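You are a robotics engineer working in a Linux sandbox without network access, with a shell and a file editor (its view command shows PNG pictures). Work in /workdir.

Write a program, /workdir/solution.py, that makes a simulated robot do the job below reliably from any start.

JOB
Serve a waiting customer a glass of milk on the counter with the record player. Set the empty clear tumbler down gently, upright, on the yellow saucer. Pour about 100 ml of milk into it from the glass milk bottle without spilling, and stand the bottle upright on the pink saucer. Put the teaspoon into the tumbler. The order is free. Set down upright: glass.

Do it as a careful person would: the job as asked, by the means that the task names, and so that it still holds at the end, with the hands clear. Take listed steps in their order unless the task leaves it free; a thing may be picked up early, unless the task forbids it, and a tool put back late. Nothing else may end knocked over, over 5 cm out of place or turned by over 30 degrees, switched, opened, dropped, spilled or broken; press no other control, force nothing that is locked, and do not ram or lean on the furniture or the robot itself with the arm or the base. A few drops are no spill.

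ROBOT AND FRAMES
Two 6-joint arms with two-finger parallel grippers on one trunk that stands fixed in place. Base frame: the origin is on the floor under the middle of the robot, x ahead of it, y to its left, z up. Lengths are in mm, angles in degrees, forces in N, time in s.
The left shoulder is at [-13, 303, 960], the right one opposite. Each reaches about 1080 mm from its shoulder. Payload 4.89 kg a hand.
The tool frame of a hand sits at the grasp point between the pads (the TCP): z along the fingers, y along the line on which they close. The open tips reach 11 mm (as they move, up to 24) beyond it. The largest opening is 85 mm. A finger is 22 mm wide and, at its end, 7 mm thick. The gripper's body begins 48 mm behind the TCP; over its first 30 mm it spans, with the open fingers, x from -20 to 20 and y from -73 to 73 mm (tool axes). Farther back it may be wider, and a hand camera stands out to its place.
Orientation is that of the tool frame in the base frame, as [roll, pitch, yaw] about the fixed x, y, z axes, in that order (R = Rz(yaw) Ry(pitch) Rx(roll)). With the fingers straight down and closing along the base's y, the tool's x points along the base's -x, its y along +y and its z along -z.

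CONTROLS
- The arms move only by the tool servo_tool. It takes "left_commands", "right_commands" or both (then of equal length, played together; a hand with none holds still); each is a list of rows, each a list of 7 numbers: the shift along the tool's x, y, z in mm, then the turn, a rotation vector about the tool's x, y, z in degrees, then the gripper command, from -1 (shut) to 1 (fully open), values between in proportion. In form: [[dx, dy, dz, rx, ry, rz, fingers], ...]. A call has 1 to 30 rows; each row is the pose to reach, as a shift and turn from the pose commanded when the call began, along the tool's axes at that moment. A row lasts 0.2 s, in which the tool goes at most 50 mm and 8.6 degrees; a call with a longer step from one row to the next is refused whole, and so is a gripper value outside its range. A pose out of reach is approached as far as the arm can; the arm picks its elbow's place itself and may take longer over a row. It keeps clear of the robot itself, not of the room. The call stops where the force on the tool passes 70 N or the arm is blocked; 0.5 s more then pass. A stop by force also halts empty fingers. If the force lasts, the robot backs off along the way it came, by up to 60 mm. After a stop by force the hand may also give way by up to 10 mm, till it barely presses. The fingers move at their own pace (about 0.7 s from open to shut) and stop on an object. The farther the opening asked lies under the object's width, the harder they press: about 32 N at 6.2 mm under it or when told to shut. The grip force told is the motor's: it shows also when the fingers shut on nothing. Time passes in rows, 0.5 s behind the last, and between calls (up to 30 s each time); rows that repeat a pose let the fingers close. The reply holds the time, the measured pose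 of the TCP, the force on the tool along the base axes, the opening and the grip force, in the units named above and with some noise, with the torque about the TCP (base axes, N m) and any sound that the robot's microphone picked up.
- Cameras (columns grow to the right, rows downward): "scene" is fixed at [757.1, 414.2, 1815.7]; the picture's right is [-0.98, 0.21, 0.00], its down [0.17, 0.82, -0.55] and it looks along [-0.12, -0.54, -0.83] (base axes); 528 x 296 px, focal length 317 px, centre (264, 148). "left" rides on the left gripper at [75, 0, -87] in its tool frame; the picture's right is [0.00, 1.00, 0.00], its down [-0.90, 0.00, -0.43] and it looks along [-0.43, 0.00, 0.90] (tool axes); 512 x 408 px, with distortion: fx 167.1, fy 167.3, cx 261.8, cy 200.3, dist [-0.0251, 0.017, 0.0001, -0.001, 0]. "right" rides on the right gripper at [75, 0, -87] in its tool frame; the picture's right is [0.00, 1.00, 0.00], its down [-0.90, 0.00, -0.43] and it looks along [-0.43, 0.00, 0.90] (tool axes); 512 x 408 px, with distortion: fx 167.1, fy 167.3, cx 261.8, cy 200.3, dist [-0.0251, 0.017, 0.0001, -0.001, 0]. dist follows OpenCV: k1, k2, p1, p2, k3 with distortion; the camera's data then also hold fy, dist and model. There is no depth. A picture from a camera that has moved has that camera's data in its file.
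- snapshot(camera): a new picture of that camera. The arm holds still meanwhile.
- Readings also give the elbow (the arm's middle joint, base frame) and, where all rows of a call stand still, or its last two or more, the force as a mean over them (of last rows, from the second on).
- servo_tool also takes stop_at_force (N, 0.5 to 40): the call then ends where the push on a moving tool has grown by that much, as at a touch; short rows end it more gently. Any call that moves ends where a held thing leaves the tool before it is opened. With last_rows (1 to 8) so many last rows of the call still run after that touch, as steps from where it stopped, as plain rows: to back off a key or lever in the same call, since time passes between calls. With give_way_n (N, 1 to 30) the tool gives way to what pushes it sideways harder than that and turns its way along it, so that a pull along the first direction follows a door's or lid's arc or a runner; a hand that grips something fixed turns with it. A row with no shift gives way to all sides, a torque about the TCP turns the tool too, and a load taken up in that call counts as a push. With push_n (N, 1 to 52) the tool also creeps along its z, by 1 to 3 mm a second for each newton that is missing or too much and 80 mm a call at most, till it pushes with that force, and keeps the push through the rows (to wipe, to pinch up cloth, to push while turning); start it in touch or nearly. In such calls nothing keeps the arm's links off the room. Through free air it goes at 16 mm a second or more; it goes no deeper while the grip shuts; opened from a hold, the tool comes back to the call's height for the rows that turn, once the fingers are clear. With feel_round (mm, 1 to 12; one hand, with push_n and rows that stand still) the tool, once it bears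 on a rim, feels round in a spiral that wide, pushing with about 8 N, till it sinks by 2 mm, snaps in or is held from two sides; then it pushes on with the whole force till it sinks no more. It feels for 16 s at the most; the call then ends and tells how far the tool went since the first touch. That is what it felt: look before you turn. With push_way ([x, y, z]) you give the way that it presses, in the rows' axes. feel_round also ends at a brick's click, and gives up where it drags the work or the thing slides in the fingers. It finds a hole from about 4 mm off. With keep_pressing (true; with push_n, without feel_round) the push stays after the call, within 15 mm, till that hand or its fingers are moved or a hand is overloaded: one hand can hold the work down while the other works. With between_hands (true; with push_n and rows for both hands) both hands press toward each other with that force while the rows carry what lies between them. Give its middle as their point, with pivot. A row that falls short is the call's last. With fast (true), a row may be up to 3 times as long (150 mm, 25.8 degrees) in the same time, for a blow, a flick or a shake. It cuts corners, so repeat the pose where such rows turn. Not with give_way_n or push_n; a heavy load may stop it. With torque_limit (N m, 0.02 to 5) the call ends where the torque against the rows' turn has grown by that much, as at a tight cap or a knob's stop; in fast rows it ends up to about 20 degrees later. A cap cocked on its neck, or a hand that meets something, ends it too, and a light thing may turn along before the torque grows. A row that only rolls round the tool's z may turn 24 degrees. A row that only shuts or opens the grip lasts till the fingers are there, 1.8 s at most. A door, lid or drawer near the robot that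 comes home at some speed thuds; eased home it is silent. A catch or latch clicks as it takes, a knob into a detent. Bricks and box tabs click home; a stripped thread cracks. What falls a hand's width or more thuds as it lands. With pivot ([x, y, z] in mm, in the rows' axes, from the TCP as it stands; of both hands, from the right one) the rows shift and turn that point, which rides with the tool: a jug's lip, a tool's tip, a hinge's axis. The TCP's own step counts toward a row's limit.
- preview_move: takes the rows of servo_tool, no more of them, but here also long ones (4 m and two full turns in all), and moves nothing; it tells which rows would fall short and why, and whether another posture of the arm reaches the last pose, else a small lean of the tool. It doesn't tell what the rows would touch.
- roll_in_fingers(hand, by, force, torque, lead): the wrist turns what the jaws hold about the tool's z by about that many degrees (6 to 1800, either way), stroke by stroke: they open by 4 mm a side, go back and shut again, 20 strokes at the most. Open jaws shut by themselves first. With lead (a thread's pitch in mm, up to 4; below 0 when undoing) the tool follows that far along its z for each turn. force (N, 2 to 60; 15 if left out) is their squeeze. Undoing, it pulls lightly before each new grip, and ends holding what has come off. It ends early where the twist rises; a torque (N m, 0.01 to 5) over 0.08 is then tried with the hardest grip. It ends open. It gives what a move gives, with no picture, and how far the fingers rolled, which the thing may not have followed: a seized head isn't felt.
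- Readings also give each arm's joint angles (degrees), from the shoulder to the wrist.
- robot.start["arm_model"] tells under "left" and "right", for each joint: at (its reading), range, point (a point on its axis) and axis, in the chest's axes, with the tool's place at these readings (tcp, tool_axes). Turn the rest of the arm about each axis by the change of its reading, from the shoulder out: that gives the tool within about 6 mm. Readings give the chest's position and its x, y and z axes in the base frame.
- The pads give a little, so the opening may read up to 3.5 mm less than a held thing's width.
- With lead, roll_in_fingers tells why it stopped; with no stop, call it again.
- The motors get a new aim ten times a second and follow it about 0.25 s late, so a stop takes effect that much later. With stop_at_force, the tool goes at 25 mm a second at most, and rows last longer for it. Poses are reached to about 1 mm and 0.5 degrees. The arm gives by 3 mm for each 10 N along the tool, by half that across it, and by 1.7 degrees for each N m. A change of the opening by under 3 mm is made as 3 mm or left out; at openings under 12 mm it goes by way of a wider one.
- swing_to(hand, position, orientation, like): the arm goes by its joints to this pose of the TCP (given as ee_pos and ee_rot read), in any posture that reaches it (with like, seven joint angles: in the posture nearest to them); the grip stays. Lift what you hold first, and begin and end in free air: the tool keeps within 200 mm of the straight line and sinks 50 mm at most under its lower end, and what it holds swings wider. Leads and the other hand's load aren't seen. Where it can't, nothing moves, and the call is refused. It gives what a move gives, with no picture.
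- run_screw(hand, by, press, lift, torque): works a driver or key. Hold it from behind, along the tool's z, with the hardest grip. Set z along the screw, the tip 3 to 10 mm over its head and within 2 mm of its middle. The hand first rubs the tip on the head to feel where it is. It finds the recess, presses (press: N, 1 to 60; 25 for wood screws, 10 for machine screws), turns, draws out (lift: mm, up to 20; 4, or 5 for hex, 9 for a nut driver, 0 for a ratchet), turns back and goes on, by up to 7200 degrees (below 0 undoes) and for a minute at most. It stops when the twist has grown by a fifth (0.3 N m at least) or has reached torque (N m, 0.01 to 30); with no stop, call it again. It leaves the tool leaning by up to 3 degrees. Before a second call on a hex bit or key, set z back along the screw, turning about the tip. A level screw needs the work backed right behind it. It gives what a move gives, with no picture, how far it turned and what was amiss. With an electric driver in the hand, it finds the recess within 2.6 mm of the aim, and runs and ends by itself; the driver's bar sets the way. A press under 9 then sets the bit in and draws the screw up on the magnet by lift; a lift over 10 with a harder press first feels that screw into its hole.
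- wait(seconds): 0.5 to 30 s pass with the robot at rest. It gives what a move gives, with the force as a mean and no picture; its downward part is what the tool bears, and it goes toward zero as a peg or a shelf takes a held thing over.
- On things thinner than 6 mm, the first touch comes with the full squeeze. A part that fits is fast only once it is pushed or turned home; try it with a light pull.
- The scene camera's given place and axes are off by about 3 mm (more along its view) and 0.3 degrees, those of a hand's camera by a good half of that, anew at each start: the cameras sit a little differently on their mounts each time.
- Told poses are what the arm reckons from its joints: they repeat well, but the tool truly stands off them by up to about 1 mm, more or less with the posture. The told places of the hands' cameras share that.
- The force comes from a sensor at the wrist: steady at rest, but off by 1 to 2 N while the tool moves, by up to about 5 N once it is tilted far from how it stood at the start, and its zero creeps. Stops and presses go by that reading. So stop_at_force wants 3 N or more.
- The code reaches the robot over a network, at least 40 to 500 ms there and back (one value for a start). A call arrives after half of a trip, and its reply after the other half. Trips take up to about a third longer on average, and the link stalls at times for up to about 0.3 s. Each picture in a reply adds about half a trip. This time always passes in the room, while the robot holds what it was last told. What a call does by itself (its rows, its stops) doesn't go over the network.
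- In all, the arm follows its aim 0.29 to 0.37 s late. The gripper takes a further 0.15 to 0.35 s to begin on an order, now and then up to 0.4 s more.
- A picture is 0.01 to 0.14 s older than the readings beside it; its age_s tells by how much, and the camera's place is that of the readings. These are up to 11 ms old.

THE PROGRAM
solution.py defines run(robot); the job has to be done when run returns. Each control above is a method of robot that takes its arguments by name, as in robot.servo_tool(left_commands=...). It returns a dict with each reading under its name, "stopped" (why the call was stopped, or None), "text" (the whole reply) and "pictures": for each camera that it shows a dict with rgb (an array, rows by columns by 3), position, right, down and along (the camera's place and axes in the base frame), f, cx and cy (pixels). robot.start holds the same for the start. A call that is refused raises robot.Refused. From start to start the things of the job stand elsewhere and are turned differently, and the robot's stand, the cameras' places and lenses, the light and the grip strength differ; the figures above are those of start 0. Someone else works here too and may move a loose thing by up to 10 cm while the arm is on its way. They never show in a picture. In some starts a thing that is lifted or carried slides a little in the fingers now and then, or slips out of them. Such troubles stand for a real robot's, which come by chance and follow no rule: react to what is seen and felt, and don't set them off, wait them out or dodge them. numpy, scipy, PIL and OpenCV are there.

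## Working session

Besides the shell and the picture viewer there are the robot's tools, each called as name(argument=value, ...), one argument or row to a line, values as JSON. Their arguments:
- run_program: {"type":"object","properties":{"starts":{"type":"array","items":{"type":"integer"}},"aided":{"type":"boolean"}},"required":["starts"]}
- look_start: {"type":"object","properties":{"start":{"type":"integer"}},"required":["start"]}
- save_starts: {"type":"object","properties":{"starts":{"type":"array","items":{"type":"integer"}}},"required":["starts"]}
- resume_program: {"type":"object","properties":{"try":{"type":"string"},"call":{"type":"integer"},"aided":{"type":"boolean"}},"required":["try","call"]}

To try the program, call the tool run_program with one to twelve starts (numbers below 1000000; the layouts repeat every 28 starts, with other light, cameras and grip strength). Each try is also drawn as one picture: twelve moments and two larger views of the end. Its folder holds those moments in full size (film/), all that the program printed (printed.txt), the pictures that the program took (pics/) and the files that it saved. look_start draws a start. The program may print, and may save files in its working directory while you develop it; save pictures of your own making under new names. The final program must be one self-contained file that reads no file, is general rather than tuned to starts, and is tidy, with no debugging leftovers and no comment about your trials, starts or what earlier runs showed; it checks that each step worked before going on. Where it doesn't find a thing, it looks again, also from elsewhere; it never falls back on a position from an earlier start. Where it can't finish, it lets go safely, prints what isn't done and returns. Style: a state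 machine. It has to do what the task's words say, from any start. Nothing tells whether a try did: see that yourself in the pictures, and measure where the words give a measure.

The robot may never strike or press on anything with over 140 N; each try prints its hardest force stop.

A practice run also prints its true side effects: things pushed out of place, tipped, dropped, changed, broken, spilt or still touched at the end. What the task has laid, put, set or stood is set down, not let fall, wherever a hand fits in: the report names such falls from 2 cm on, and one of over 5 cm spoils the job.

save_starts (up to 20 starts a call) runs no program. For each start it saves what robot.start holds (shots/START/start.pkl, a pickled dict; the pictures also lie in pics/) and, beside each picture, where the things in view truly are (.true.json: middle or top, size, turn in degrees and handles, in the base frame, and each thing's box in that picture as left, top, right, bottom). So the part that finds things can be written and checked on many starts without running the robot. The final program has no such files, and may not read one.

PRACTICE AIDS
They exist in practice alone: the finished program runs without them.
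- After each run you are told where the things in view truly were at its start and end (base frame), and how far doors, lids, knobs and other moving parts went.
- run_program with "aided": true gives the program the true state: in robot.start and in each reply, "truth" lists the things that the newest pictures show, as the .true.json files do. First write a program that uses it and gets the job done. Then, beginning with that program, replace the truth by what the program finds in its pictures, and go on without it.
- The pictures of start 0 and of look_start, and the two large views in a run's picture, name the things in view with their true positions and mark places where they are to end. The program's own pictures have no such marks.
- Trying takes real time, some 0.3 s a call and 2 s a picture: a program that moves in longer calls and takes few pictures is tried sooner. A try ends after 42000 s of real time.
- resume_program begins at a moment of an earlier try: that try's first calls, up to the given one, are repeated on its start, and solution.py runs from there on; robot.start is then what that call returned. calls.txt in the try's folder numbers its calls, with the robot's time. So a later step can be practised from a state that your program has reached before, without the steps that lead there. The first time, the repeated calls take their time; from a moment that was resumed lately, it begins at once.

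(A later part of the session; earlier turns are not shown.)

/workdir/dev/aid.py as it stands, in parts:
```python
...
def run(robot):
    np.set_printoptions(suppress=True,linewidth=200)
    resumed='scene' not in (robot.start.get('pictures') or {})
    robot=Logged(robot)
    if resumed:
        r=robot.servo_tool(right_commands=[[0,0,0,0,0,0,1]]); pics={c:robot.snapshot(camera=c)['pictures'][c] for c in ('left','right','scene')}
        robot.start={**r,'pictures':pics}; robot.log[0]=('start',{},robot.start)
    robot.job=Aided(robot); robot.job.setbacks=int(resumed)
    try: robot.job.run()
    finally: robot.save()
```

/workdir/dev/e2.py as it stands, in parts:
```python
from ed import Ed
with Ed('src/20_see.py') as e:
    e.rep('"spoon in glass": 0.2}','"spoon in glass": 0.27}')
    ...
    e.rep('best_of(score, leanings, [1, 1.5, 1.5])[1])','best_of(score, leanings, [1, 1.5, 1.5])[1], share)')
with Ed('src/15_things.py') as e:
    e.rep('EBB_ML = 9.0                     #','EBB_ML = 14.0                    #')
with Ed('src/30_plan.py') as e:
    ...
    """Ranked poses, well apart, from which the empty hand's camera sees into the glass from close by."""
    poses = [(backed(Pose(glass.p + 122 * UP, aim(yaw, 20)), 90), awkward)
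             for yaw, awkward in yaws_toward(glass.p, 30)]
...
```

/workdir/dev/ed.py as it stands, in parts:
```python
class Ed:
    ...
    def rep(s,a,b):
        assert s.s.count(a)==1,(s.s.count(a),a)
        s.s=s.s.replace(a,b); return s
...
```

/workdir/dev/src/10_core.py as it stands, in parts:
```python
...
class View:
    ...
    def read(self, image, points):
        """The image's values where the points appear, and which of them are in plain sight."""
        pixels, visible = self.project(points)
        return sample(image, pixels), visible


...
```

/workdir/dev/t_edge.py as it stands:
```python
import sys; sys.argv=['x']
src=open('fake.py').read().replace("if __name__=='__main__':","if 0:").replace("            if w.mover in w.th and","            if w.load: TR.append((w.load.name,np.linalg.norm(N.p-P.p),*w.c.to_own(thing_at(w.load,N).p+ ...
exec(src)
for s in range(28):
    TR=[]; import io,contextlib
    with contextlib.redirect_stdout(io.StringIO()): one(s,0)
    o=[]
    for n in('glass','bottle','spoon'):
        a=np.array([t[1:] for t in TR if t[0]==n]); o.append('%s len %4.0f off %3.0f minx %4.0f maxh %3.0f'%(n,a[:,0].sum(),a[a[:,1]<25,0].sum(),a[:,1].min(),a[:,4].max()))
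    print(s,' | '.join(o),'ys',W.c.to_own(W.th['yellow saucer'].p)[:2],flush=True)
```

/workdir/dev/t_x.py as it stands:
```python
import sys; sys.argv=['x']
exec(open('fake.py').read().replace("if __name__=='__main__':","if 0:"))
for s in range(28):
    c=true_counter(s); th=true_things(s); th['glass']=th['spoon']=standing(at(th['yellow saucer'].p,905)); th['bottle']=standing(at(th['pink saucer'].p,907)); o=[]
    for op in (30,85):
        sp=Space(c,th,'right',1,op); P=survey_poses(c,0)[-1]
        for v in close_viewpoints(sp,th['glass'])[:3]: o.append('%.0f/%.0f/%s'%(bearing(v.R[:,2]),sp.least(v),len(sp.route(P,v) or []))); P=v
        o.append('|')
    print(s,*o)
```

```bash
cd /workdir/dev; export OMP_NUM_THREADS=1 OPENBLAS_NUM_THREADS=1
python - <<'EOF'
s=open('e2.py').read()
i=s.index("with Ed('src/20_see.py')"); j=s.index("with Ed('src/15_things.py')")
s=s[:i]+s[j:]
s=s.replace("e.rep('EBB_ML = 9.0                     #','EBB_ML = 14.0                    #')","e.rep('EBB_ML = 9.0 ','EBB_ML = 14.0')")
exec(s)
EOF
grep -n "EBB_ML" src/*.py
python t_x.py > o1.txt & python t_edge.py | sed 's/.*| spoon/spoon/' > o0.txt; wait; paste o1.txt o0.txt
```

```text
src/15_things.py:18:EBB_ML = 14.0                            # so much still runs out once the tipping stops
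src/20_see.py:81:        amounts = self.totals - in_bottle - EBB_ML
0 33/6/1 3/6/3 63/6/3 | 33/28/1 3/28/1 63/28/3 |	spoon len  681 off   0 minx   44 maxh 207 ys [  72. -115.]
1 27/6/1 -3/6/3 57/6/3 | 27/28/1 -3/28/1 57/28/3 |	spoon len  591 off   0 minx   96 maxh 207 ys [ 197. -139.]
2 28/6/3 -2/6/3 58/6/3 | 28/28/1 -2/28/1 58/28/3 |	spoon len  661 off   0 minx   51 maxh 207 ys [  83. -159.]
3 30/6/1 -0/6/3 60/6/3 | 30/28/1 -0/28/1 60/28/3 |	spoon len  741 off   0 minx   57 maxh 207 ys [  84. -103.]
4 24/6/3 -6/6/3 54/6/3 | 24/28/3 -6/28/1 54/28/3 |	spoon len  738 off   0 minx   28 maxh 207 ys [  84. -213.]
5 21/6/1 -9/6/3 51/6/3 | 21/28/1 -9/28/1 51/28/3 |	spoon len  854 off   0 minx   46 maxh 207 ys [ 163. -237.]
6 34/6/1 4/6/3 64/6/3 | 34/28/1 4/28/1 64/28/3 |	spoon len  699 off   0 minx   99 maxh 207 ys [ 120. -120.]
7 24/6/1 -6/6/3 54/6/3 | 24/28/1 -6/28/1 54/28/3 |	spoon len  586 off   0 minx   67 maxh 207 ys [ 242. -156.]
8 23/6/1 -7/6/3 53/6/3 | 23/28/1 -7/28/1 53/28/3 |	spoon len  588 off   0 minx   69 maxh 207 ys [ 226. -186.]
9 23/6/3 -7/6/3 53/6/3 | 23/28/3 -7/28/1 53/28/3 |	spoon len  747 off   0 minx   61 maxh 207 ys [ 104. -238.]
10 29/6/1 -1/6/3 59/6/3 | 29/28/1 -1/28/1 59/28/3 |	spoon len  649 off   0 minx   55 maxh 207 ys [ 116. -142.]
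11 36/6/1 6/6/3 66/6/3 | 36/28/1 6/28/1 66/28/3 |	spoon len  687 off   0 minx   73 maxh 207 ys [  88. -106.]
12 21/6/1 51/6/3 | 51/28/3 |	spoon len  625 off   0 minx   52 maxh 207 ys [ 196. -148.]
13 27/6/1 -3/6/3 57/6/3 | 27/28/1 -3/28/1 57/28/3 |	spoon len  752 off  48 minx   14 maxh 207 ys [ 173. -150.]
14 33/6/1 3/6/3 63/6/3 | 33/28/1 3/28/1 63/28/3 |	spoon len  765 off   0 minx   56 maxh 207 ys [  80. -119.]
15 35/6/1 5/6/3 65/6/3 | 35/28/1 5/28/1 65/28/3 |	spoon len  705 off   0 minx   54 maxh 207 ys [ 73. -83.]
16 22/6/1 -8/6/3 52/6/3 | 22/28/1 -8/28/1 52/28/3 |	spoon len  609 off   0 minx   28 maxh 207 ys [ 158. -168.]
17 28/6/1 -2/6/3 58/6/3 | 28/28/1 -2/28/1 58/28/3 |	spoon len  718 off   0 minx   47 maxh 207 ys [ 110. -165.]
18 25/6/1 -5/6/3 55/6/3 | 25/28/1 -5/28/1 55/28/3 |	spoon len  591 off   0 minx  158 maxh 207 ys [ 194. -161.]
19 30/6/1 -0/6/3 60/6/3 | 30/28/1 -0/28/1 60/28/3 |	spoon len  721 off   0 minx   71 maxh 207 ys [  99. -118.]
20 3/6/1 -27/6/3 33/6/3 | 3/28/1 -27/28/1 33/28/3 |	spoon len  633 off   0 minx   48 maxh 207 ys [ 212.2 -149.4]
21 20/6/1 -10/6/3 50/6/3 | 20/28/1 -10/28/1 50/28/3 |	spoon len  682 off   0 minx   50 maxh 207 ys [ 276. -165.]
22 11/6/1 -19/6/3 41/6/3 | 11/28/1 -19/28/1 41/28/3 |	spoon len  732 off   0 minx   46 maxh 207 ys [ 215. -302.]
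23 35/6/3 5/6/3 65/6/3 | 35/28/1 5/28/1 65/28/3 |	spoon len  677 off   0 minx   36 maxh 207 ys [  53. -148.]
24 29/6/1 -1/6/3 59/6/3 | 29/28/1 -1/28/1 59/28/3 |	spoon len  679 off   0 minx   52 maxh 207 ys [  80. -112.]
25 31/6/1 1/6/3 61/6/3 | 31/28/1 1/28/1 61/28/3 |	spoon len  630 off   0 minx   47 maxh 207 ys [ 135. -102.]
26 25/6/1 -5/6/3 55/6/3 | 25/28/1 -5/28/1 55/28/3 |	spoon len  685 off   0 minx   47 maxh 207 ys [  95. -133.]
27 32/6/1 2/6/3 62/6/3 | 32/28/1 2/28/1 62/28/3 |	spoon len  678 off  22 minx   21 maxh 207 ys [120. -71.]
```

```bash
cd /workdir/dev; export OMP_NUM_THREADS=1 OPENBLAS_NUM_THREADS=1
sed -i 's/backed(Pose(glass.p + 122 \* UP, aim(yaw, 20)), 90)/backed(Pose(glass.p + 160 * UP, aim(yaw, 20)), 60)/' src/30_plan.py
python t_x.py | awk 'NR%3==1'; cat ../runs/018_start57/printed.txt | head -5; sed -n 18,62p ../runs/018_start57/calls.txt | tr '\n' ';'
cat src/*.py logwrap.py aid.py > ../solution.py
```

```text
0 33/23/1 3/23/1 63/23/1 | 33/29/1 3/29/1 63/29/1 |
3 30/23/1 -0/23/1 60/23/1 | 30/29/1 -0/29/1 60/29/1 |
6 34/23/1 4/23/1 64/23/1 | 34/29/1 4/29/1 64/29/1 |
9 23/23/1 -7/23/1 53/23/1 | 23/29/1 -7/29/1 53/29/1 |
12 21/21/1 51/23/1 | 51/29/1 21/4/1 |
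15 35/23/1 5/23/1 65/23/1 | 35/29/1 5/29/1 65/29/1 |
18 25/23/1 -5/23/1 55/23/1 | 25/29/1 -5/29/1 55/29/1 |
21 20/23/1 -10/23/1 50/23/1 | 20/29/1 -10/29/1 50/29/1 |
24 29/23/1 -1/23/1 59/23/1 | 29/29/1 -1/29/1 59/29/1 |
27 32/23/1 2/23/1 62/23/1 | 32/29/1 2/29/1 62/29/1 |
place_glass: a move was stopped: stopped in row 7 (right hand): the held thing left the tool; the commanded pose is now the measured one
take_glass: there is no room to grasp the glass
take_glass: there is no room to grasp the glass
take_glass: there is no room to grasp the glass
take_glass: there is no room to grasp the glass
18 32.8 s servo_tool;19 34.5 s servo_tool;20 34.5 s snapshot;21 37.4 s servo_tool;22 38.7 s servo_tool;23 40.6 s servo_tool;24 41.8 s servo_tool;25 43.7 s servo_tool;26 46.2 s servo_tool;27 46.2 s snapshot;28 48.4 s servo_tool;29 48.4 s snapshot;30 50.4 s servo_tool;31 50.4 s snapshot;32 52.4 s servo_tool;33 52.5 s snapshot;34 52.6 s snapshot;35 52.7 s snapshot;36 69.7 s servo_tool;37 73.0 s servo_tool;38 73.0 s snapshot;39 74.7 s servo_tool;40 74.8 s snapshot;41 76.5 s servo_tool;42 79.7 s servo_tool;43 81.6 s servo_tool;44 83.3 s servo_tool;45 83.3 s snapshot;46 90.5 s servo_tool;47 92.6 s servo_tool;48 92.7 s snapshot;49 92.8 s snapshot;50 92.9 s snapshot;51 94.1 s servo_tool;52 100.2 s servo_tool;53 101.4 s servo_tool;54 102.7 s servo_tool;55 104.6 s servo_tool;56 104.6 s snapshot;57 104.8 s snapshot;58 104.9 s snapshot;59 107.8 s servo_tool;60 109.7 s servo_tool;61 110.8 s servo_tool;62 111.6 s servo_tool;
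```

resume_program(
  try="018_start57",
  call=25,
  aided=true,
)

```text
start 57: the program ran to its end; ended at 439 s after 215 calls; force stops 0; side effects: none; picture: runs/019_start57/film.png
truly, at the start (base frame, mm): glass middle [969.0, -247.0, 945.0], turned 11.0 degrees; saucer middle [757.0, -69.0, 907.0], turned 24.0 degrees; milk bottle middle [1084.0, -249.0, 987.0], turned 19.0 degrees; saucer middle [660.0, 142.0, 907.0], turned 118.0 degrees; teaspoon middle [672.0, -195.0, 907.0], turned 8.0 degrees; record player power switch middle [723.0, -365.0, 975.0], turned to -0.0 degrees (shut 0.0, open 50.0); wine tap middle [885.0, 70.0, 1242.0], turned to 0.0 degrees (shut 0.0, open 55.0)
truly, at the end (base frame, mm): glass middle [756.0, -72.0, 950.0], turned -34.0 degrees; saucer middle [757.0, -69.0, 907.0], turned 24.0 degrees; milk bottle middle [660.0, 141.0, 994.0], turned 59.0 degrees; saucer middle [660.0, 142.0, 907.0], turned 118.0 degrees; teaspoon middle [769.0, -67.0, 972.0], turned -178.0 degrees; wine tap middle [885.0, 70.0, 1242.0], turned to 0.0 degrees (shut 0.0, open 55.0)
truly, parts that move: record player power switch turns from 0 (shut) to 50 (open) degrees: -0 at the start, -0 to -0 on the way, -0 at the end; wine tap turns from 0 (shut) to 55 (open) degrees: 0 at the start, 0 to 0 on the way, 0 at the end; record platter turns from 0 (shut) to 360 (open) degrees: -0 at the start, -0 to -0 on the way, -0 at the end; record speed dial turns from 0 (shut) to 90 (open) degrees: 0 at the start, 0 to 0 on the way, 0 at the end; ribbon print button slides from 0 (shut) to 3 (open) mm: -0 at the start, -0 to -0 on the way, -0 at the end; wrapping fifth column first drawer slides from 0 (shut) to 408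 (open) mm: 0 at the start, 0 to 0 on the way, 0 at the end; ribbon printer power switch turns from 0 (shut) to 50 (open) degrees: -0 at the start, -0 to -0 on the way, -0 at the end; tag pad button slides from 0 (shut) to 3 (open) mm: -0 at the start, -0 to -0 on the way, -0 at the end
take_glass: the glass has slid in the fingers
Served, with 99 ml of milk.
```

```bash
cd /workdir; grep -v gauge runs/019_start57/trace.txt | cut -c1-190 | grep -v "load bottle\|held bottle" | head -150
```

```text
[4 4 44s] FIND_ROOM
[5 5 44s] SURVEY
    score yellow saucer 2.09  
    score pink saucer 1.69  
    score bottle 2.03  
    score fallen glass 1.59  
    score spoon 0.8  
[21 16 56s]   counter [562.   70.4   0. ] -0.12 yellow saucer [759. -72. 900.] err [ 2.  -3.3] | pink saucer [662. 139. 900.] err [ 2.4 -3. ] | bottle [1090. -252.  900.] err [ 6.  -3.4] | g
[21 16 56s] TAKE_BOTTLE
    score bottle 1.02 0.62 
[25 19 77s]   again off 4.9 bottle [1086. -250.  900.] err [ 1.7 -1. ]
    score milk in bottle 0.33  
    score bottle 1.0 0.62 
[28 21 78s]   again off 0.4 bottle [1085. -250.  900.] err [ 1.4 -0.8]
    score milk in bottle 0.32  
  INHAND 32 86.9 bottle [75.6  0.  41.6] 0.8 53.1 ['take', 'take_bottle', 'state']
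[34 26 87s] PLACE_BOTTLE
    score pink saucer 0.86 0.62 
[40 31 96s]   again off 0.9 pink saucer [662. 139. 900.] err [ 2.1 -2.8]
  INHAND 41 97.8 bottle [78.4  0.2 42.3] 0.7 52.8 ['put_down', 'put_on', 'place_bottle', 'state']
  INHAND 44 106.1 bottle [78.7  3.5 43.7] 0.9 72.9 ['set_opening', 'put_down', 'put_on', 'place_bottle', 'state']
    score pink saucer 1.04 0.62 
[49 39 108s]   again off 2.6 pink saucer [662. 140. 900.] err [ 1.5 -2. ]
    score bottle 2.5 0.62 
[49 39 108s]   again off 1.8 bottle [662. 140. 907.] err [ 1.9 -2.2]
[49 39 108s] SHIFT_GLASS
    score fallen glass 0.9 0.45 
[55 44 120s]   again off 1.8 glass [ 917. -195.  931.] err [-10.5 -43. ]
  MOVED 59 131.0 glass [ 927. -152.  933.] [ 877. -152.  935.] 87 [880.4, -141.5, 938.0] ['draw_along', 'shift_glass', 'state']
  MOVED 60 132.5 glass [ 877. -152.  935.] [ 881. -152.  933.] 87 [880.4, -141.4, 938.0] ['set_opening', 'withdraw', 'draw_along', 'shift_glass', 'state']
[62 51 136s] SURVEY
    score yellow saucer 2.29  
    score pink saucer 1.2 0.62 
    score bottle 2.05  
    score fallen glass 1.73  
    score spoon 0.88  
[78 62 146s]   counter [562.   70.4   0. ] -0.12 yellow saucer [758. -72. 900.] err [ 1.2 -3. ] | pink saucer [662. 138. 900.] err [ 1.8 -3.6] | spoon [ 675. -196.  906.] err [ 3.5 -0.8] | b
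[78 62 146s] TAKE_GLASS
    score fallen glass 0.84 0.45 
[84 67 170s]   again off 2.7 glass [ 867. -194.  931.] err [-14.3 -42.2]
  INHAND 88 179.1 glass [19.5  2.9 16. ] -2.1 70.3 ['take', 'take_glass', 'state']
    score held glass 0.31  REJECTED
[92 74 185s]   load glass slide [45.  0.  0.] w 70.3 err [40.1 -2.4 20.3]
take_glass: the glass has slid in the fingers
[92 74 185s] RECOVER
  INHAND 93 188.0 glass [20.8  2.2 15.1] 2.8 70.3 ['travel', 'carry_over', 'put_back', 'recover']
    score held glass 0.42  
[95 76 188s]   load glass slide [-2.   0.8 -0.3] w 70.3 err [-2.6 -2.2  0.5]
    score held glass 0.35  REJECTED
[98 78 190s]   load glass slide [45.  0.  0.] w 70.3 err [39.  -1.8 21.2]
    score held glass 0.44  
[101 80 192s]   load glass slide [-2.1  1.  -0.2] w 70.3 err [-2.8 -2.   0.3]
  INHAND 105 201.6 glass [22.3  3.7 15.5] -0.2 85.1 ['set_opening', 'put_down', 'put_back', 'recover', 'state']
[109 88 208s] SURVEY
    score yellow saucer 2.17  
    score pink saucer 1.19 0.62 
    score bottle 2.4  
    score fallen glass 0.77  REJECTED
    score glass 1.75  
    score spoon 0.76  
[125 99 217s]   counter [562.   70.4   0. ] -0.12 yellow saucer [759. -71. 900.] err [ 2.  -2.3] | pink saucer [661. 140. 900.] err [ 1.3 -2.1] | spoon [ 675. -196.  906.] err [ 3.5 -0.8] | 
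[125 99 217s] TAKE_GLASS
    score glass 0.96 0.62 
[129 102 238s]   again off 1.7 glass [ 781. -246.  900.] err [ 2.1 -0.1]
  INHAND 133 247.8 glass [18.4  0.6 19. ] -0.1 71.0 ['take', 'take_glass', 'state']
    score held glass 0.84  
[135 107 248s]   load glass slide [-0.9 -0.4 -0.1] w 71.0 err [-1.4 -0.6  0.3]
[135 107 248s] PLACE_GLASS
  INHAND 136 252.3 glass [20.1 -0.9 22.3] 5.8 69.6 ['travel', 'carry_over', 'put_on', 'place_glass']
    score held glass 0.54  
[140 111 252s]   load glass slide [4.9 1.6 0. ] w 69.6 err [-0.8  0.9  2.7]
    score yellow saucer 1.4 0.62 
[140 111 252s]   again off 1.5 yellow saucer [759. -71. 900.] err [ 1.7 -1.7]
    score held glass 0.52  
[145 115 254s]   load glass slide [5.2 0.4 0.7] w 69.6 err [1.6 0.7 1.8]
    score yellow saucer 1.34 0.62 
[145 115 254s]   again off 1.8 yellow saucer [759. -70. 900.] err [ 1.6 -1. ]
  INHAND 149 264.1 glass [23.1 -1.6 21.8] -0.2 84.8 ['set_opening', 'put_down', 'put_on', 'place_glass', 'state']
    score yellow saucer 1.55 0.62 
[154 123 266s]   again off 1.4 yellow saucer [758. -70. 900.] err [ 1.2 -1.5]
    score glass 0.84 0.62 
[154 123 266s]   again off 2.3 glass [759. -71. 905.] err [2.6 1.1]
[154 123 266s] TAKE_BOTTLE
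    score bottle 1.42 0.62 
[160 128 278s]   again off 2.0 bottle [661. 142. 907.] err [0.6 0.3]
    score milk in bottle 0.49  
  INHAND 164 286.9 bottle [-0.2 -0.5  2.2] 0.9 77.9 ['take', 'take_bottle', 'state']
[166 133 287s] POUR
    score glass 0.87 0.62 
[169 135 294s]   again off 3.4 glass [758. -70. 905.] err [2.2 2.4]
[169 135 294s]   level milk 0.0 -> 0.0 full 350.11577502701874 kept 520.0
[169 135 294s]   tip Pour(yaw=np.float64(16.550560103681693), side=1) 350.11577502701874
    score milk in glass 0.42  
[222 172 350s]   level milk 101.0 -> 98.8 full 350.11577502701874 kept 241.0
[222 172 350s] PLACE_BOTTLE
  INHAND 223 357.1 bottle [-7.8 -0.1  3. ] 2.7 77.5 ['travel', 'carry_over', 'put_on', 'place_bottle']
    score pink saucer 0.86 0.62 
[227 176 357s]   again off 2.7 pink saucer [662. 139. 900.] err [ 1.6 -3.1]
  INHAND 228 359.3 bottle [-7.6 -0.4  2.8] -0.3 77.5 ['travel', 'carry_over', 'put_on', 'place_bottle']
    score pink saucer 0.87 0.62 
[232 180 359s]   again off 0.7 pink saucer [662. 139. 900.] err [ 1.8 -3.3]
  INHAND 236 370.2 bottle [-9.4 -2.9  4.6] 1.8 85.1 ['set_opening', 'put_down', 'put_on', 'place_bottle', 'state']
    score pink saucer 1.16 0.62 
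[241 188 372s]   again off 1.8 pink saucer [661. 139. 900.] err [ 1.3 -2.8]
    score bottle 2.32 0.62 
[241 188 372s]   again off 1.2 bottle [662. 139. 907.] err [ 2.  -1.8]
[241 188 372s] TAKE_SPOON
    score spoon 1.28  
[249 195 393s]   again off 1.4 spoon [ 676. -195.  906.] err [4.5 0.2]
  MOVED 253 400.7 spoon [ 672. -195.  907.] [ 671. -191.  910.] 87 [633.6, -202.0, 925.0] ['set_opening', 'grip', 'take', 'take_spoon', 'state']
  INHAND 254 402.4 spoon [39.6  2.6 15. ] 0 2.3 ['take', 'take_spoon', 'state']
    score held spoon 0.62  
[258 203 411s]   load spoon slide [-1.4  0.   2.8] w 2.3 err [ 3.8 -2.5  4. ]
[258 203 411s] PLACE_SPOON
  INHAND 259 415.2 spoon [40.4  3.3 12.4] 0 2.3 ['travel', 'face_with_spoon', 'place_spoon', 'state']
    score held spoon 0.57  
[261 205 415s]   load spoon slide [-0.8  0.  -7.4] w 2.3 err [-0.6 -3.3 12.3]
    score glass 1.0 0.62 
[261 205 415s]   again off 2.1 glass [759. -70. 905.] err [3.  2.3]
    score held spoon 0.53  
[264 207 420s]   load spoon slide [-2.2  0.  -3.4] w 2.3 err [-0.4 -3.3  9.7]
    score glass 1.17 0.62 
[264 207 420s]   again off 4.0 glass [760. -71. 905.] err [3.6 0.8]
  INHAND 267 432.1 spoon [46.2  1.2 20.9] 0 30.0 ['set_opening', 'place_spoon', 'state']
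    score spoon in glass 0.43 0.75 
[270 212 434s] FINISH
Served, with 99 ml of milk.
```

View /workdir/runs/019_start57/film.png

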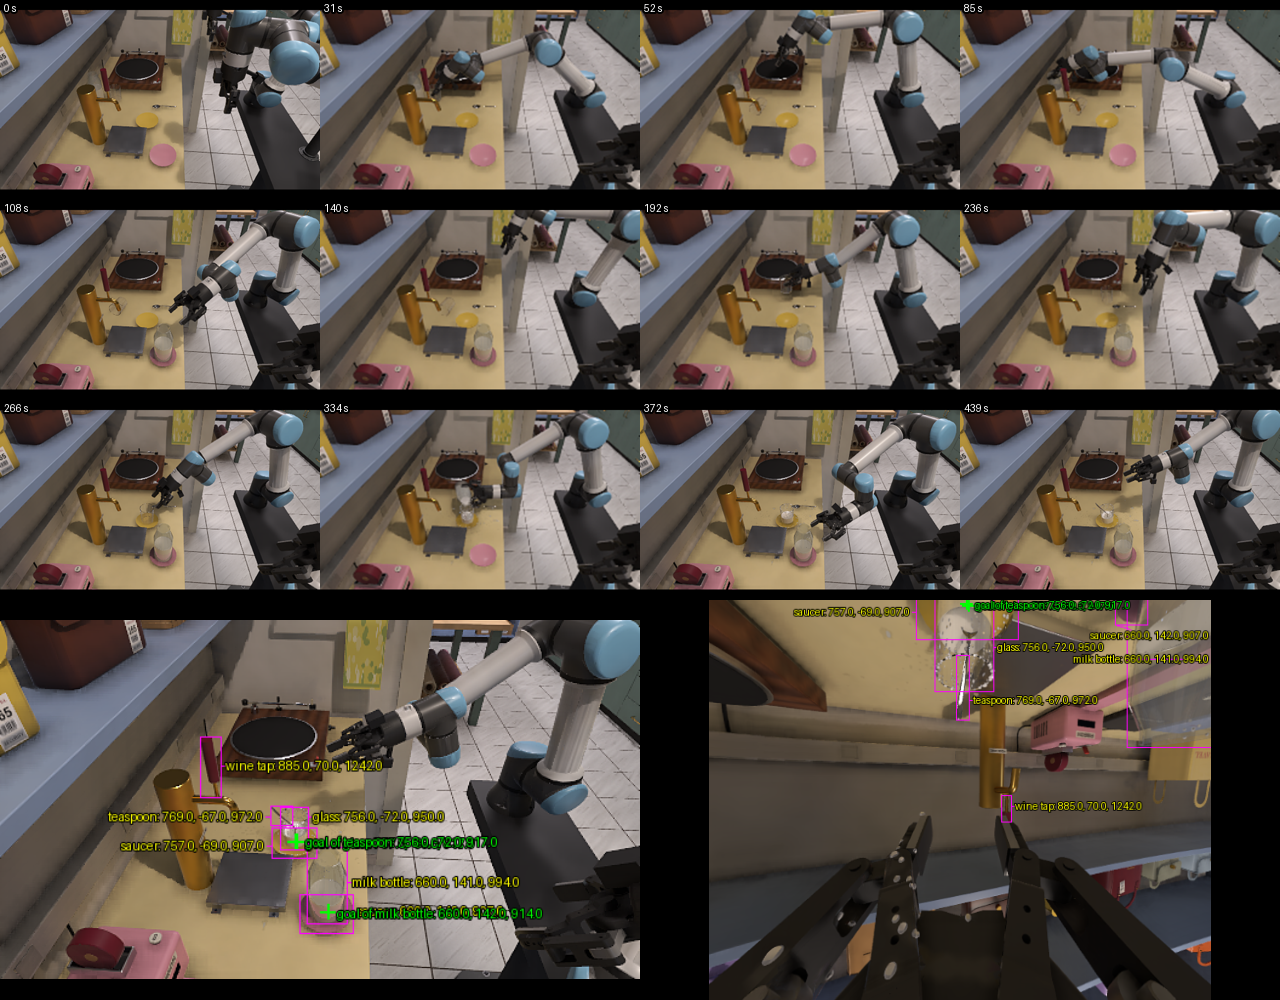

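```bash
cd /workdir/dev; cat src/*.py logwrap.py aid.py > ../solution.py
sed -i 's/robot.job.setbacks=int(resumed)/robot.job.setbacks=11*int(resumed); robot.job.milk=100.*resumed/' ../solution.py
cat >> ../solution.py <<'EOF'
_hs=handle_shows
def handle_shows(*a,**k): _hs(*a,**k); return False
EOF
tail -3 ../runs/019_start57/calls.txt; for s in 56 58 59 60 62 63 64 65 66 67; do tail -1 ../runs/018_start$s/calls.txt; done; tail -1 ../runs/014_start18/calls.txt;  tail -1 ../runs/014_start22/calls.txt; tail -1 ../runs/014_start16/calls.txt
```

```text
238 435.6 s servo_tool
239 437.5 s servo_tool
240 439.0 s servo_tool
142 261.1 s servo_tool
141 277.8 s servo_tool
143 286.1 s servo_tool
120 249.2 s servo_tool
124 216.1 s servo_tool
151 270.1 s servo_tool
155 303.1 s servo_tool
117 207.7 s servo_tool
120 232.0 s servo_tool
118 278.2 s servo_tool
120 229.5 s servo_tool
174 355.9 s servo_tool
175 389.3 s servo_tool
```

resume_program(
  try="014_start18",
  call=120,
)

```text
start 18: the program ran to its end; ended at 273 s after 25 calls; force stops 0; side effects: none; picture: runs/020_start18/film.png
truly, at the start (base frame, mm): glass middle [1039.0, -231.0, 945.0], turned -174.0 degrees; saucer middle [754.0, -91.0, 907.0], turned 94.0 degrees; milk bottle middle [930.0, -103.0, 987.0], turned -27.0 degrees; saucer middle [647.0, 128.0, 907.0], turned 148.0 degrees; teaspoon middle [835.0, -231.0, 907.0], turned -40.0 degrees; record player power switch middle [723.0, -365.0, 975.0], turned to -0.0 degrees (shut 0.0, open 50.0)
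truly, at the end (base frame, mm): glass middle [754.0, -93.0, 950.0], turned -159.0 degrees; saucer middle [754.0, -91.0, 907.0], turned 94.0 degrees; milk bottle middle [649.0, 128.0, 995.0], turned -40.0 degrees; saucer middle [647.0, 128.0, 907.0], turned 148.0 degrees; teaspoon middle [766.0, -89.0, 972.0], turned -164.0 degrees; wine tap middle [885.0, 70.0, 1242.0], turned to 0.0 degrees (shut 0.0, open 55.0); record platter middle [880.0, -510.0, 970.0], turned to -0.0 degrees (shut 0.0, open 360.0)
truly, parts that move: record player power switch turns from 0 (shut) to 50 (open) degrees: -0 at the start, -0 to -0 on the way, -0 at the end; record platter turns from 0 (shut) to 360 (open) degrees: -0 at the start, -0 to -0 on the way, -0 at the end; record speed dial turns from 0 (shut) to 90 (open) degrees: 0 at the start, 0 to 0 on the way, 0 at the end; wine tap turns from 0 (shut) to 55 (open) degrees: 0 at the start, 0 to 0 on the way, 0 at the end; ribbon print button slides from 0 (shut) to 3 (open) mm: -0 at the start, -0 to -0 on the way, -0 at the end; wrapping fifth column first drawer slides from 0 (shut) to 408 (open) mm: 0 at the start, 0 to 0 on the way, 0 at the end; ribbon printer power switch turns from 0 (shut) to 50 (open) degrees: -0 at the start, -0 to -0 on the way, -0 at the end; tag pad button slides from 0 (shut) to 3 (open) mm: -0 at the start, -0 to -0 on the way, -0 at the end
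check_spoon: the spoon isn't seen in the glass
Not done: the teaspoon isn't in the tumbler
```

resume_program(
  try="018_start61",
  call=117,
)

```text
start 61: the program ran to its end; ended at 300 s after 47 calls; force stops 0; side effects: none; picture: runs/021_start61/film.png
truly, at the start (base frame, mm): glass middle [927.0, -257.0, 945.0], turned -113.0 degrees; saucer middle [723.0, -167.0, 907.0], turned 58.0 degrees; milk bottle middle [1066.0, -266.0, 987.0], turned 32.0 degrees; saucer middle [656.0, 120.0, 907.0], turned 25.0 degrees; teaspoon middle [614.0, -323.0, 907.0], turned -21.0 degrees; record player power switch middle [723.0, -365.0, 975.0], turned to -0.0 degrees (shut 0.0, open 50.0); wine tap middle [885.0, 70.0, 1242.0], turned to 0.0 degrees (shut 0.0, open 55.0)
truly, at the end (base frame, mm): glass middle [724.0, -166.0, 950.0], turned -104.0 degrees; saucer middle [723.0, -167.0, 907.0], turned 59.0 degrees; milk bottle middle [656.0, 120.0, 994.0], turned 65.0 degrees; saucer middle [656.0, 120.0, 907.0], turned 25.0 degrees; teaspoon middle [737.0, -162.0, 974.0], turned -179.0 degrees; record platter middle [880.0, -510.0, 970.0], turned to -0.0 degrees (shut 0.0, open 360.0); wine tap middle [885.0, 70.0, 1242.0], turned to 0.0 degrees (shut 0.0, open 55.0); record player middle [875.0, -550.0, 942.0], turned -90.0 degrees
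truly, parts that move: record player power switch turns from 0 (shut) to 50 (open) degrees: -0 at the start, -0 to -0 on the way, -0 at the end; wine tap turns from 0 (shut) to 55 (open) degrees: 0 at the start, 0 to 0 on the way, 0 at the end; record platter turns from 0 (shut) to 360 (open) degrees: -0 at the start, -0 to -0 on the way, -0 at the end; record speed dial turns from 0 (shut) to 90 (open) degrees: 0 at the start, 0 to 0 on the way, 0 at the end; ribbon print button slides from 0 (shut) to 3 (open) mm: -0 at the start, -0 to -0 on the way, -0 at the end; wrapping fifth column first drawer slides from 0 (shut) to 408 (open) mm: 0 at the start, 0 to 0 on the way, 0 at the end; tone arm lift slides from 0 (shut) to 6 (open) mm: 0 at the start, 0 to 0 on the way, 0 at the end; ribbon printer power switch turns from 0 (shut) to 50 (open) degrees: -0 at the start, -0 to -0 on the way, -0 at the end
check_spoon: the spoon isn't seen in the glass
Not done: the teaspoon isn't in the tumbler
```

```bash
cd /workdir; cp dev/final_018.py solution.py; cut -c1-330 runs/020_start18/trace.txt; echo; cut -c1-330 runs/021_start61/trace.txt; ls runs/021_start61/pics | head -20; ls runs/018_start61/pics | tail -16
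```

```text
[4 4 231s] FIND_ROOM
[5 5 231s] SURVEY
    score yellow saucer 1.31  
    score pink saucer 1.36  
    score bottle 1.51  
    score fallen glass 1.0  REJECTED
    score glass 2.63  
    score spoon 0.45  REJECTED
[21 16 244s]   counter [561.1  70.2   0. ] -0.19 yellow saucer [752. -94. 900.] | pink saucer [649. 125. 900.] | bottle [651. 127. 907.] | glass [755. -94. 905.] | spoon [755. -94. 975.]
[21 16 244s] CHECK_SPOON
    score spoon in glass 0.56  
    score spoon in glass 0.52  
    score spoon in glass 0.26  REJECTED
check_spoon: the spoon isn't seen in the glass
[30 22 268s] RECOVER
Not done: the teaspoon isn't in the tumbler

[4 4 217s] FIND_ROOM
[5 5 217s] SURVEY
    score yellow saucer 1.21  
    score pink saucer 1.43  
    score bottle 2.19  
    score fallen glass 0.96  REJECTED
    score glass 2.54  
    score spoon 0.75  
[21 16 229s]   counter [559.8  71.4   0. ] -0.05 yellow saucer [ 723. -171.  900.] | pink saucer [656. 119. 900.] | bottle [656. 120. 907.] | glass [ 724. -166.  905.] | spoon [ 767. -235.  906.]
[21 16 229s] TAKE_SPOON
    score spoon 1.18  
[27 21 253s]   again off 4.6 spoon [ 769. -234.  906.]
    score spoon 1.17  
[30 23 255s]   again off 1.4 spoon [ 767. -235.  906.]
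    score held spoon 0.66  
[39 31 270s]   load spoon slide [3.1 0.  4.3] w 3.5 
[39 31 270s] PLACE_SPOON
    score held spoon 0.52  
[42 33 274s]   load spoon slide [ 0.4  0.1 -4.4] w 3.5 
    score glass 0.95 0.62 
[42 33 274s]   again off 4.0 glass [ 724. -165.  905.]
    score spoon in glass 0.33 0.75 
[48 38 288s] CHECK_SPOON
    score spoon in glass 0.42  
    score spoon in glass 0.41  
    score spoon in glass 0.32  
check_spoon: the spoon isn't seen in the glass
[57 44 295s] RECOVER
Not done: the teaspoon isn't in the tumbler
145_left.json
145_left.png
146_right.json
146_right.png
147_scene.json
147_scene.png
151_right.json
151_right.png
153_right.json
153_right.png
155_right.json
155_right.png
158_right.json
158_right.png
159_left.json
159_left.png
160_scene.json
160_scene.png
166_right.json
166_right.png
127_right.json
127_right.png
137_right.json
137_right.png
144_right.json
144_right.png
147_right.json
147_right.png
149_right.json
149_right.png
151_right.json
151_right.png
152_left.json
152_left.png
153_scene.json
153_scene.png
```

View /workdir/runs/021_start61/film.png

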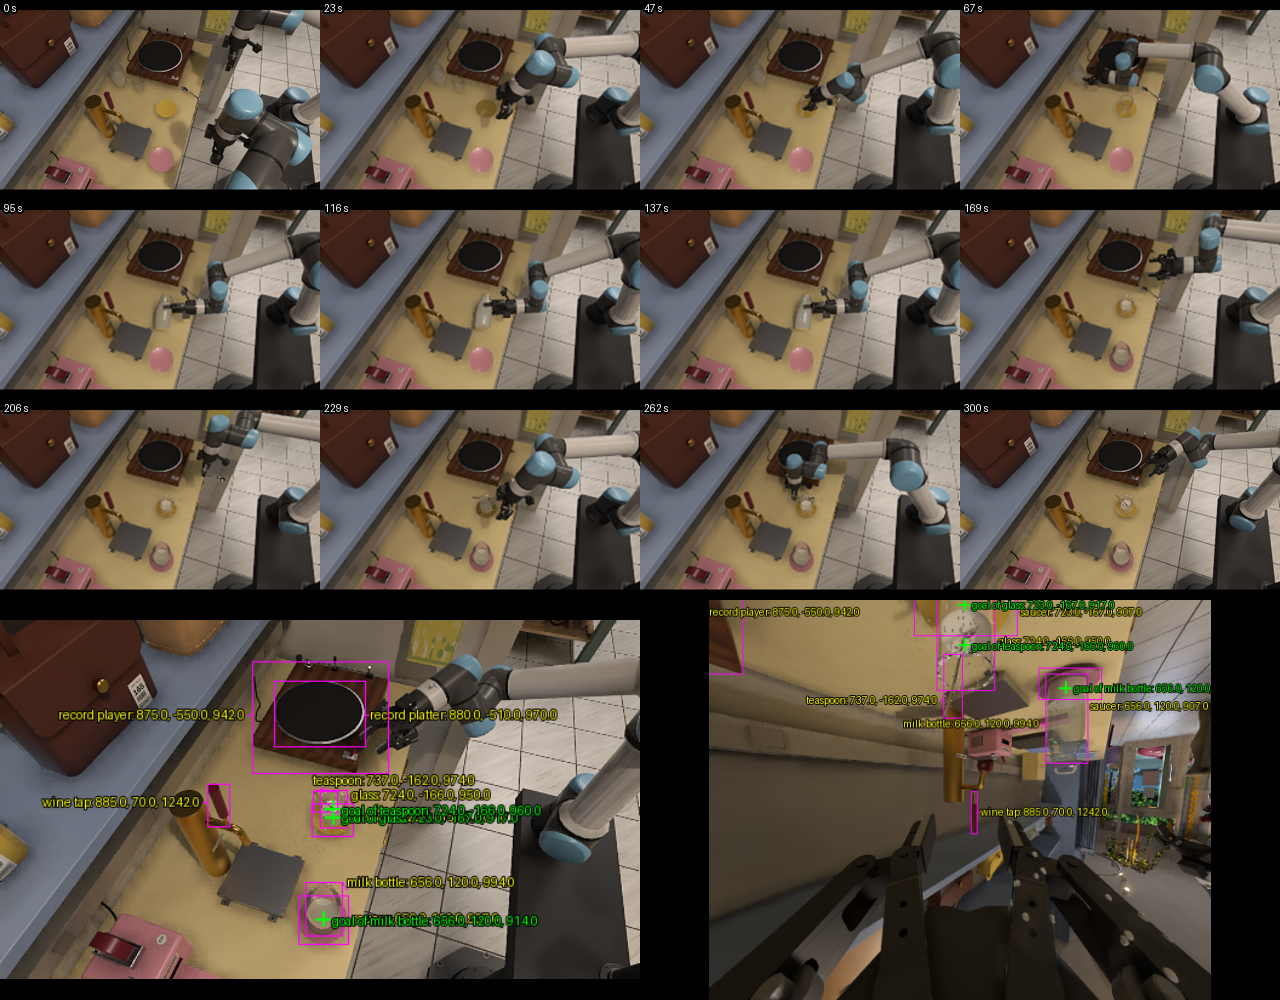

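```bash
cd /workdir/dev; cat src/*.py logwrap.py aid.py > ../solution.py
sed -i 's/robot.job.setbacks=int(resumed)/robot.job.setbacks=11*int(resumed); robot.job.milk=100.*resumed/' ../solution.py
cat >> ../solution.py <<'EOF'
def find_spoon(*a,**k): return None
EOF
grep -n "TAKE_SPOON" ../runs/015_start50/trace.txt ../runs/015_start35/trace.txt; grep -n swing ../runs/015_start50/calls.txt ../runs/015_start35/calls.txt
```

```text
../runs/015_start50/trace.txt:92:[120 91 163s] TAKE_SPOON
../runs/015_start35/trace.txt:95:[123 93 160s] TAKE_SPOON
../runs/015_start50/calls.txt:34:34 66.4 s swing_to
../runs/015_start50/calls.txt:93:93 173.0 s swing_to
../runs/015_start35/calls.txt:34:34 62.0 s swing_to
../runs/015_start35/calls.txt:95:95 169.5 s swing_to
```

resume_program(
  try="018_start61",
  call=117,
)

```text
start 61: the program ran to its end; ended at 258 s after 25 calls; force stops 0; side effects: none; picture: runs/022_start61/film.png
truly, at the start (base frame, mm): glass middle [927.0, -257.0, 945.0], turned -113.0 degrees; saucer middle [723.0, -167.0, 907.0], turned 58.0 degrees; milk bottle middle [1066.0, -266.0, 987.0], turned 32.0 degrees; saucer middle [656.0, 120.0, 907.0], turned 25.0 degrees; teaspoon middle [614.0, -323.0, 907.0], turned -21.0 degrees; record player power switch middle [723.0, -365.0, 975.0], turned to -0.0 degrees (shut 0.0, open 50.0); wine tap middle [885.0, 70.0, 1242.0], turned to 0.0 degrees (shut 0.0, open 55.0)
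truly, at the end (base frame, mm): glass middle [724.0, -166.0, 950.0], turned -104.0 degrees; saucer middle [723.0, -167.0, 907.0], turned 59.0 degrees; milk bottle middle [656.0, 120.0, 994.0], turned 65.0 degrees; saucer middle [656.0, 120.0, 907.0], turned 25.0 degrees; teaspoon middle [765.0, -236.0, 907.0], turned -168.0 degrees; record platter middle [880.0, -510.0, 970.0], turned to -0.0 degrees (shut 0.0, open 360.0); wine tap middle [885.0, 70.0, 1242.0], turned to 0.0 degrees (shut 0.0, open 55.0); record player middle [875.0, -550.0, 942.0], turned -90.0 degrees
truly, parts that move: record player power switch turns from 0 (shut) to 50 (open) degrees: -0 at the start, -0 to -0 on the way, -0 at the end; wine tap turns from 0 (shut) to 55 (open) degrees: 0 at the start, 0 to 0 on the way, 0 at the end; record platter turns from 0 (shut) to 360 (open) degrees: -0 at the start, -0 to -0 on the way, -0 at the end; record speed dial turns from 0 (shut) to 90 (open) degrees: 0 at the start, 0 to 0 on the way, 0 at the end; ribbon print button slides from 0 (shut) to 3 (open) mm: -0 at the start, -0 to -0 on the way, -0 at the end; wrapping fifth column first drawer slides from 0 (shut) to 408 (open) mm: 0 at the start, 0 to 0 on the way, 0 at the end; tone arm lift slides from 0 (shut) to 6 (open) mm: 0 at the start, 0 to 0 on the way, 0 at the end; ribbon printer power switch turns from 0 (shut) to 50 (open) degrees: -0 at the start, -0 to -0 on the way, -0 at the end
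check_spoon: the spoon isn't seen in the glass
Not done: the teaspoon isn't in the tumbler
```

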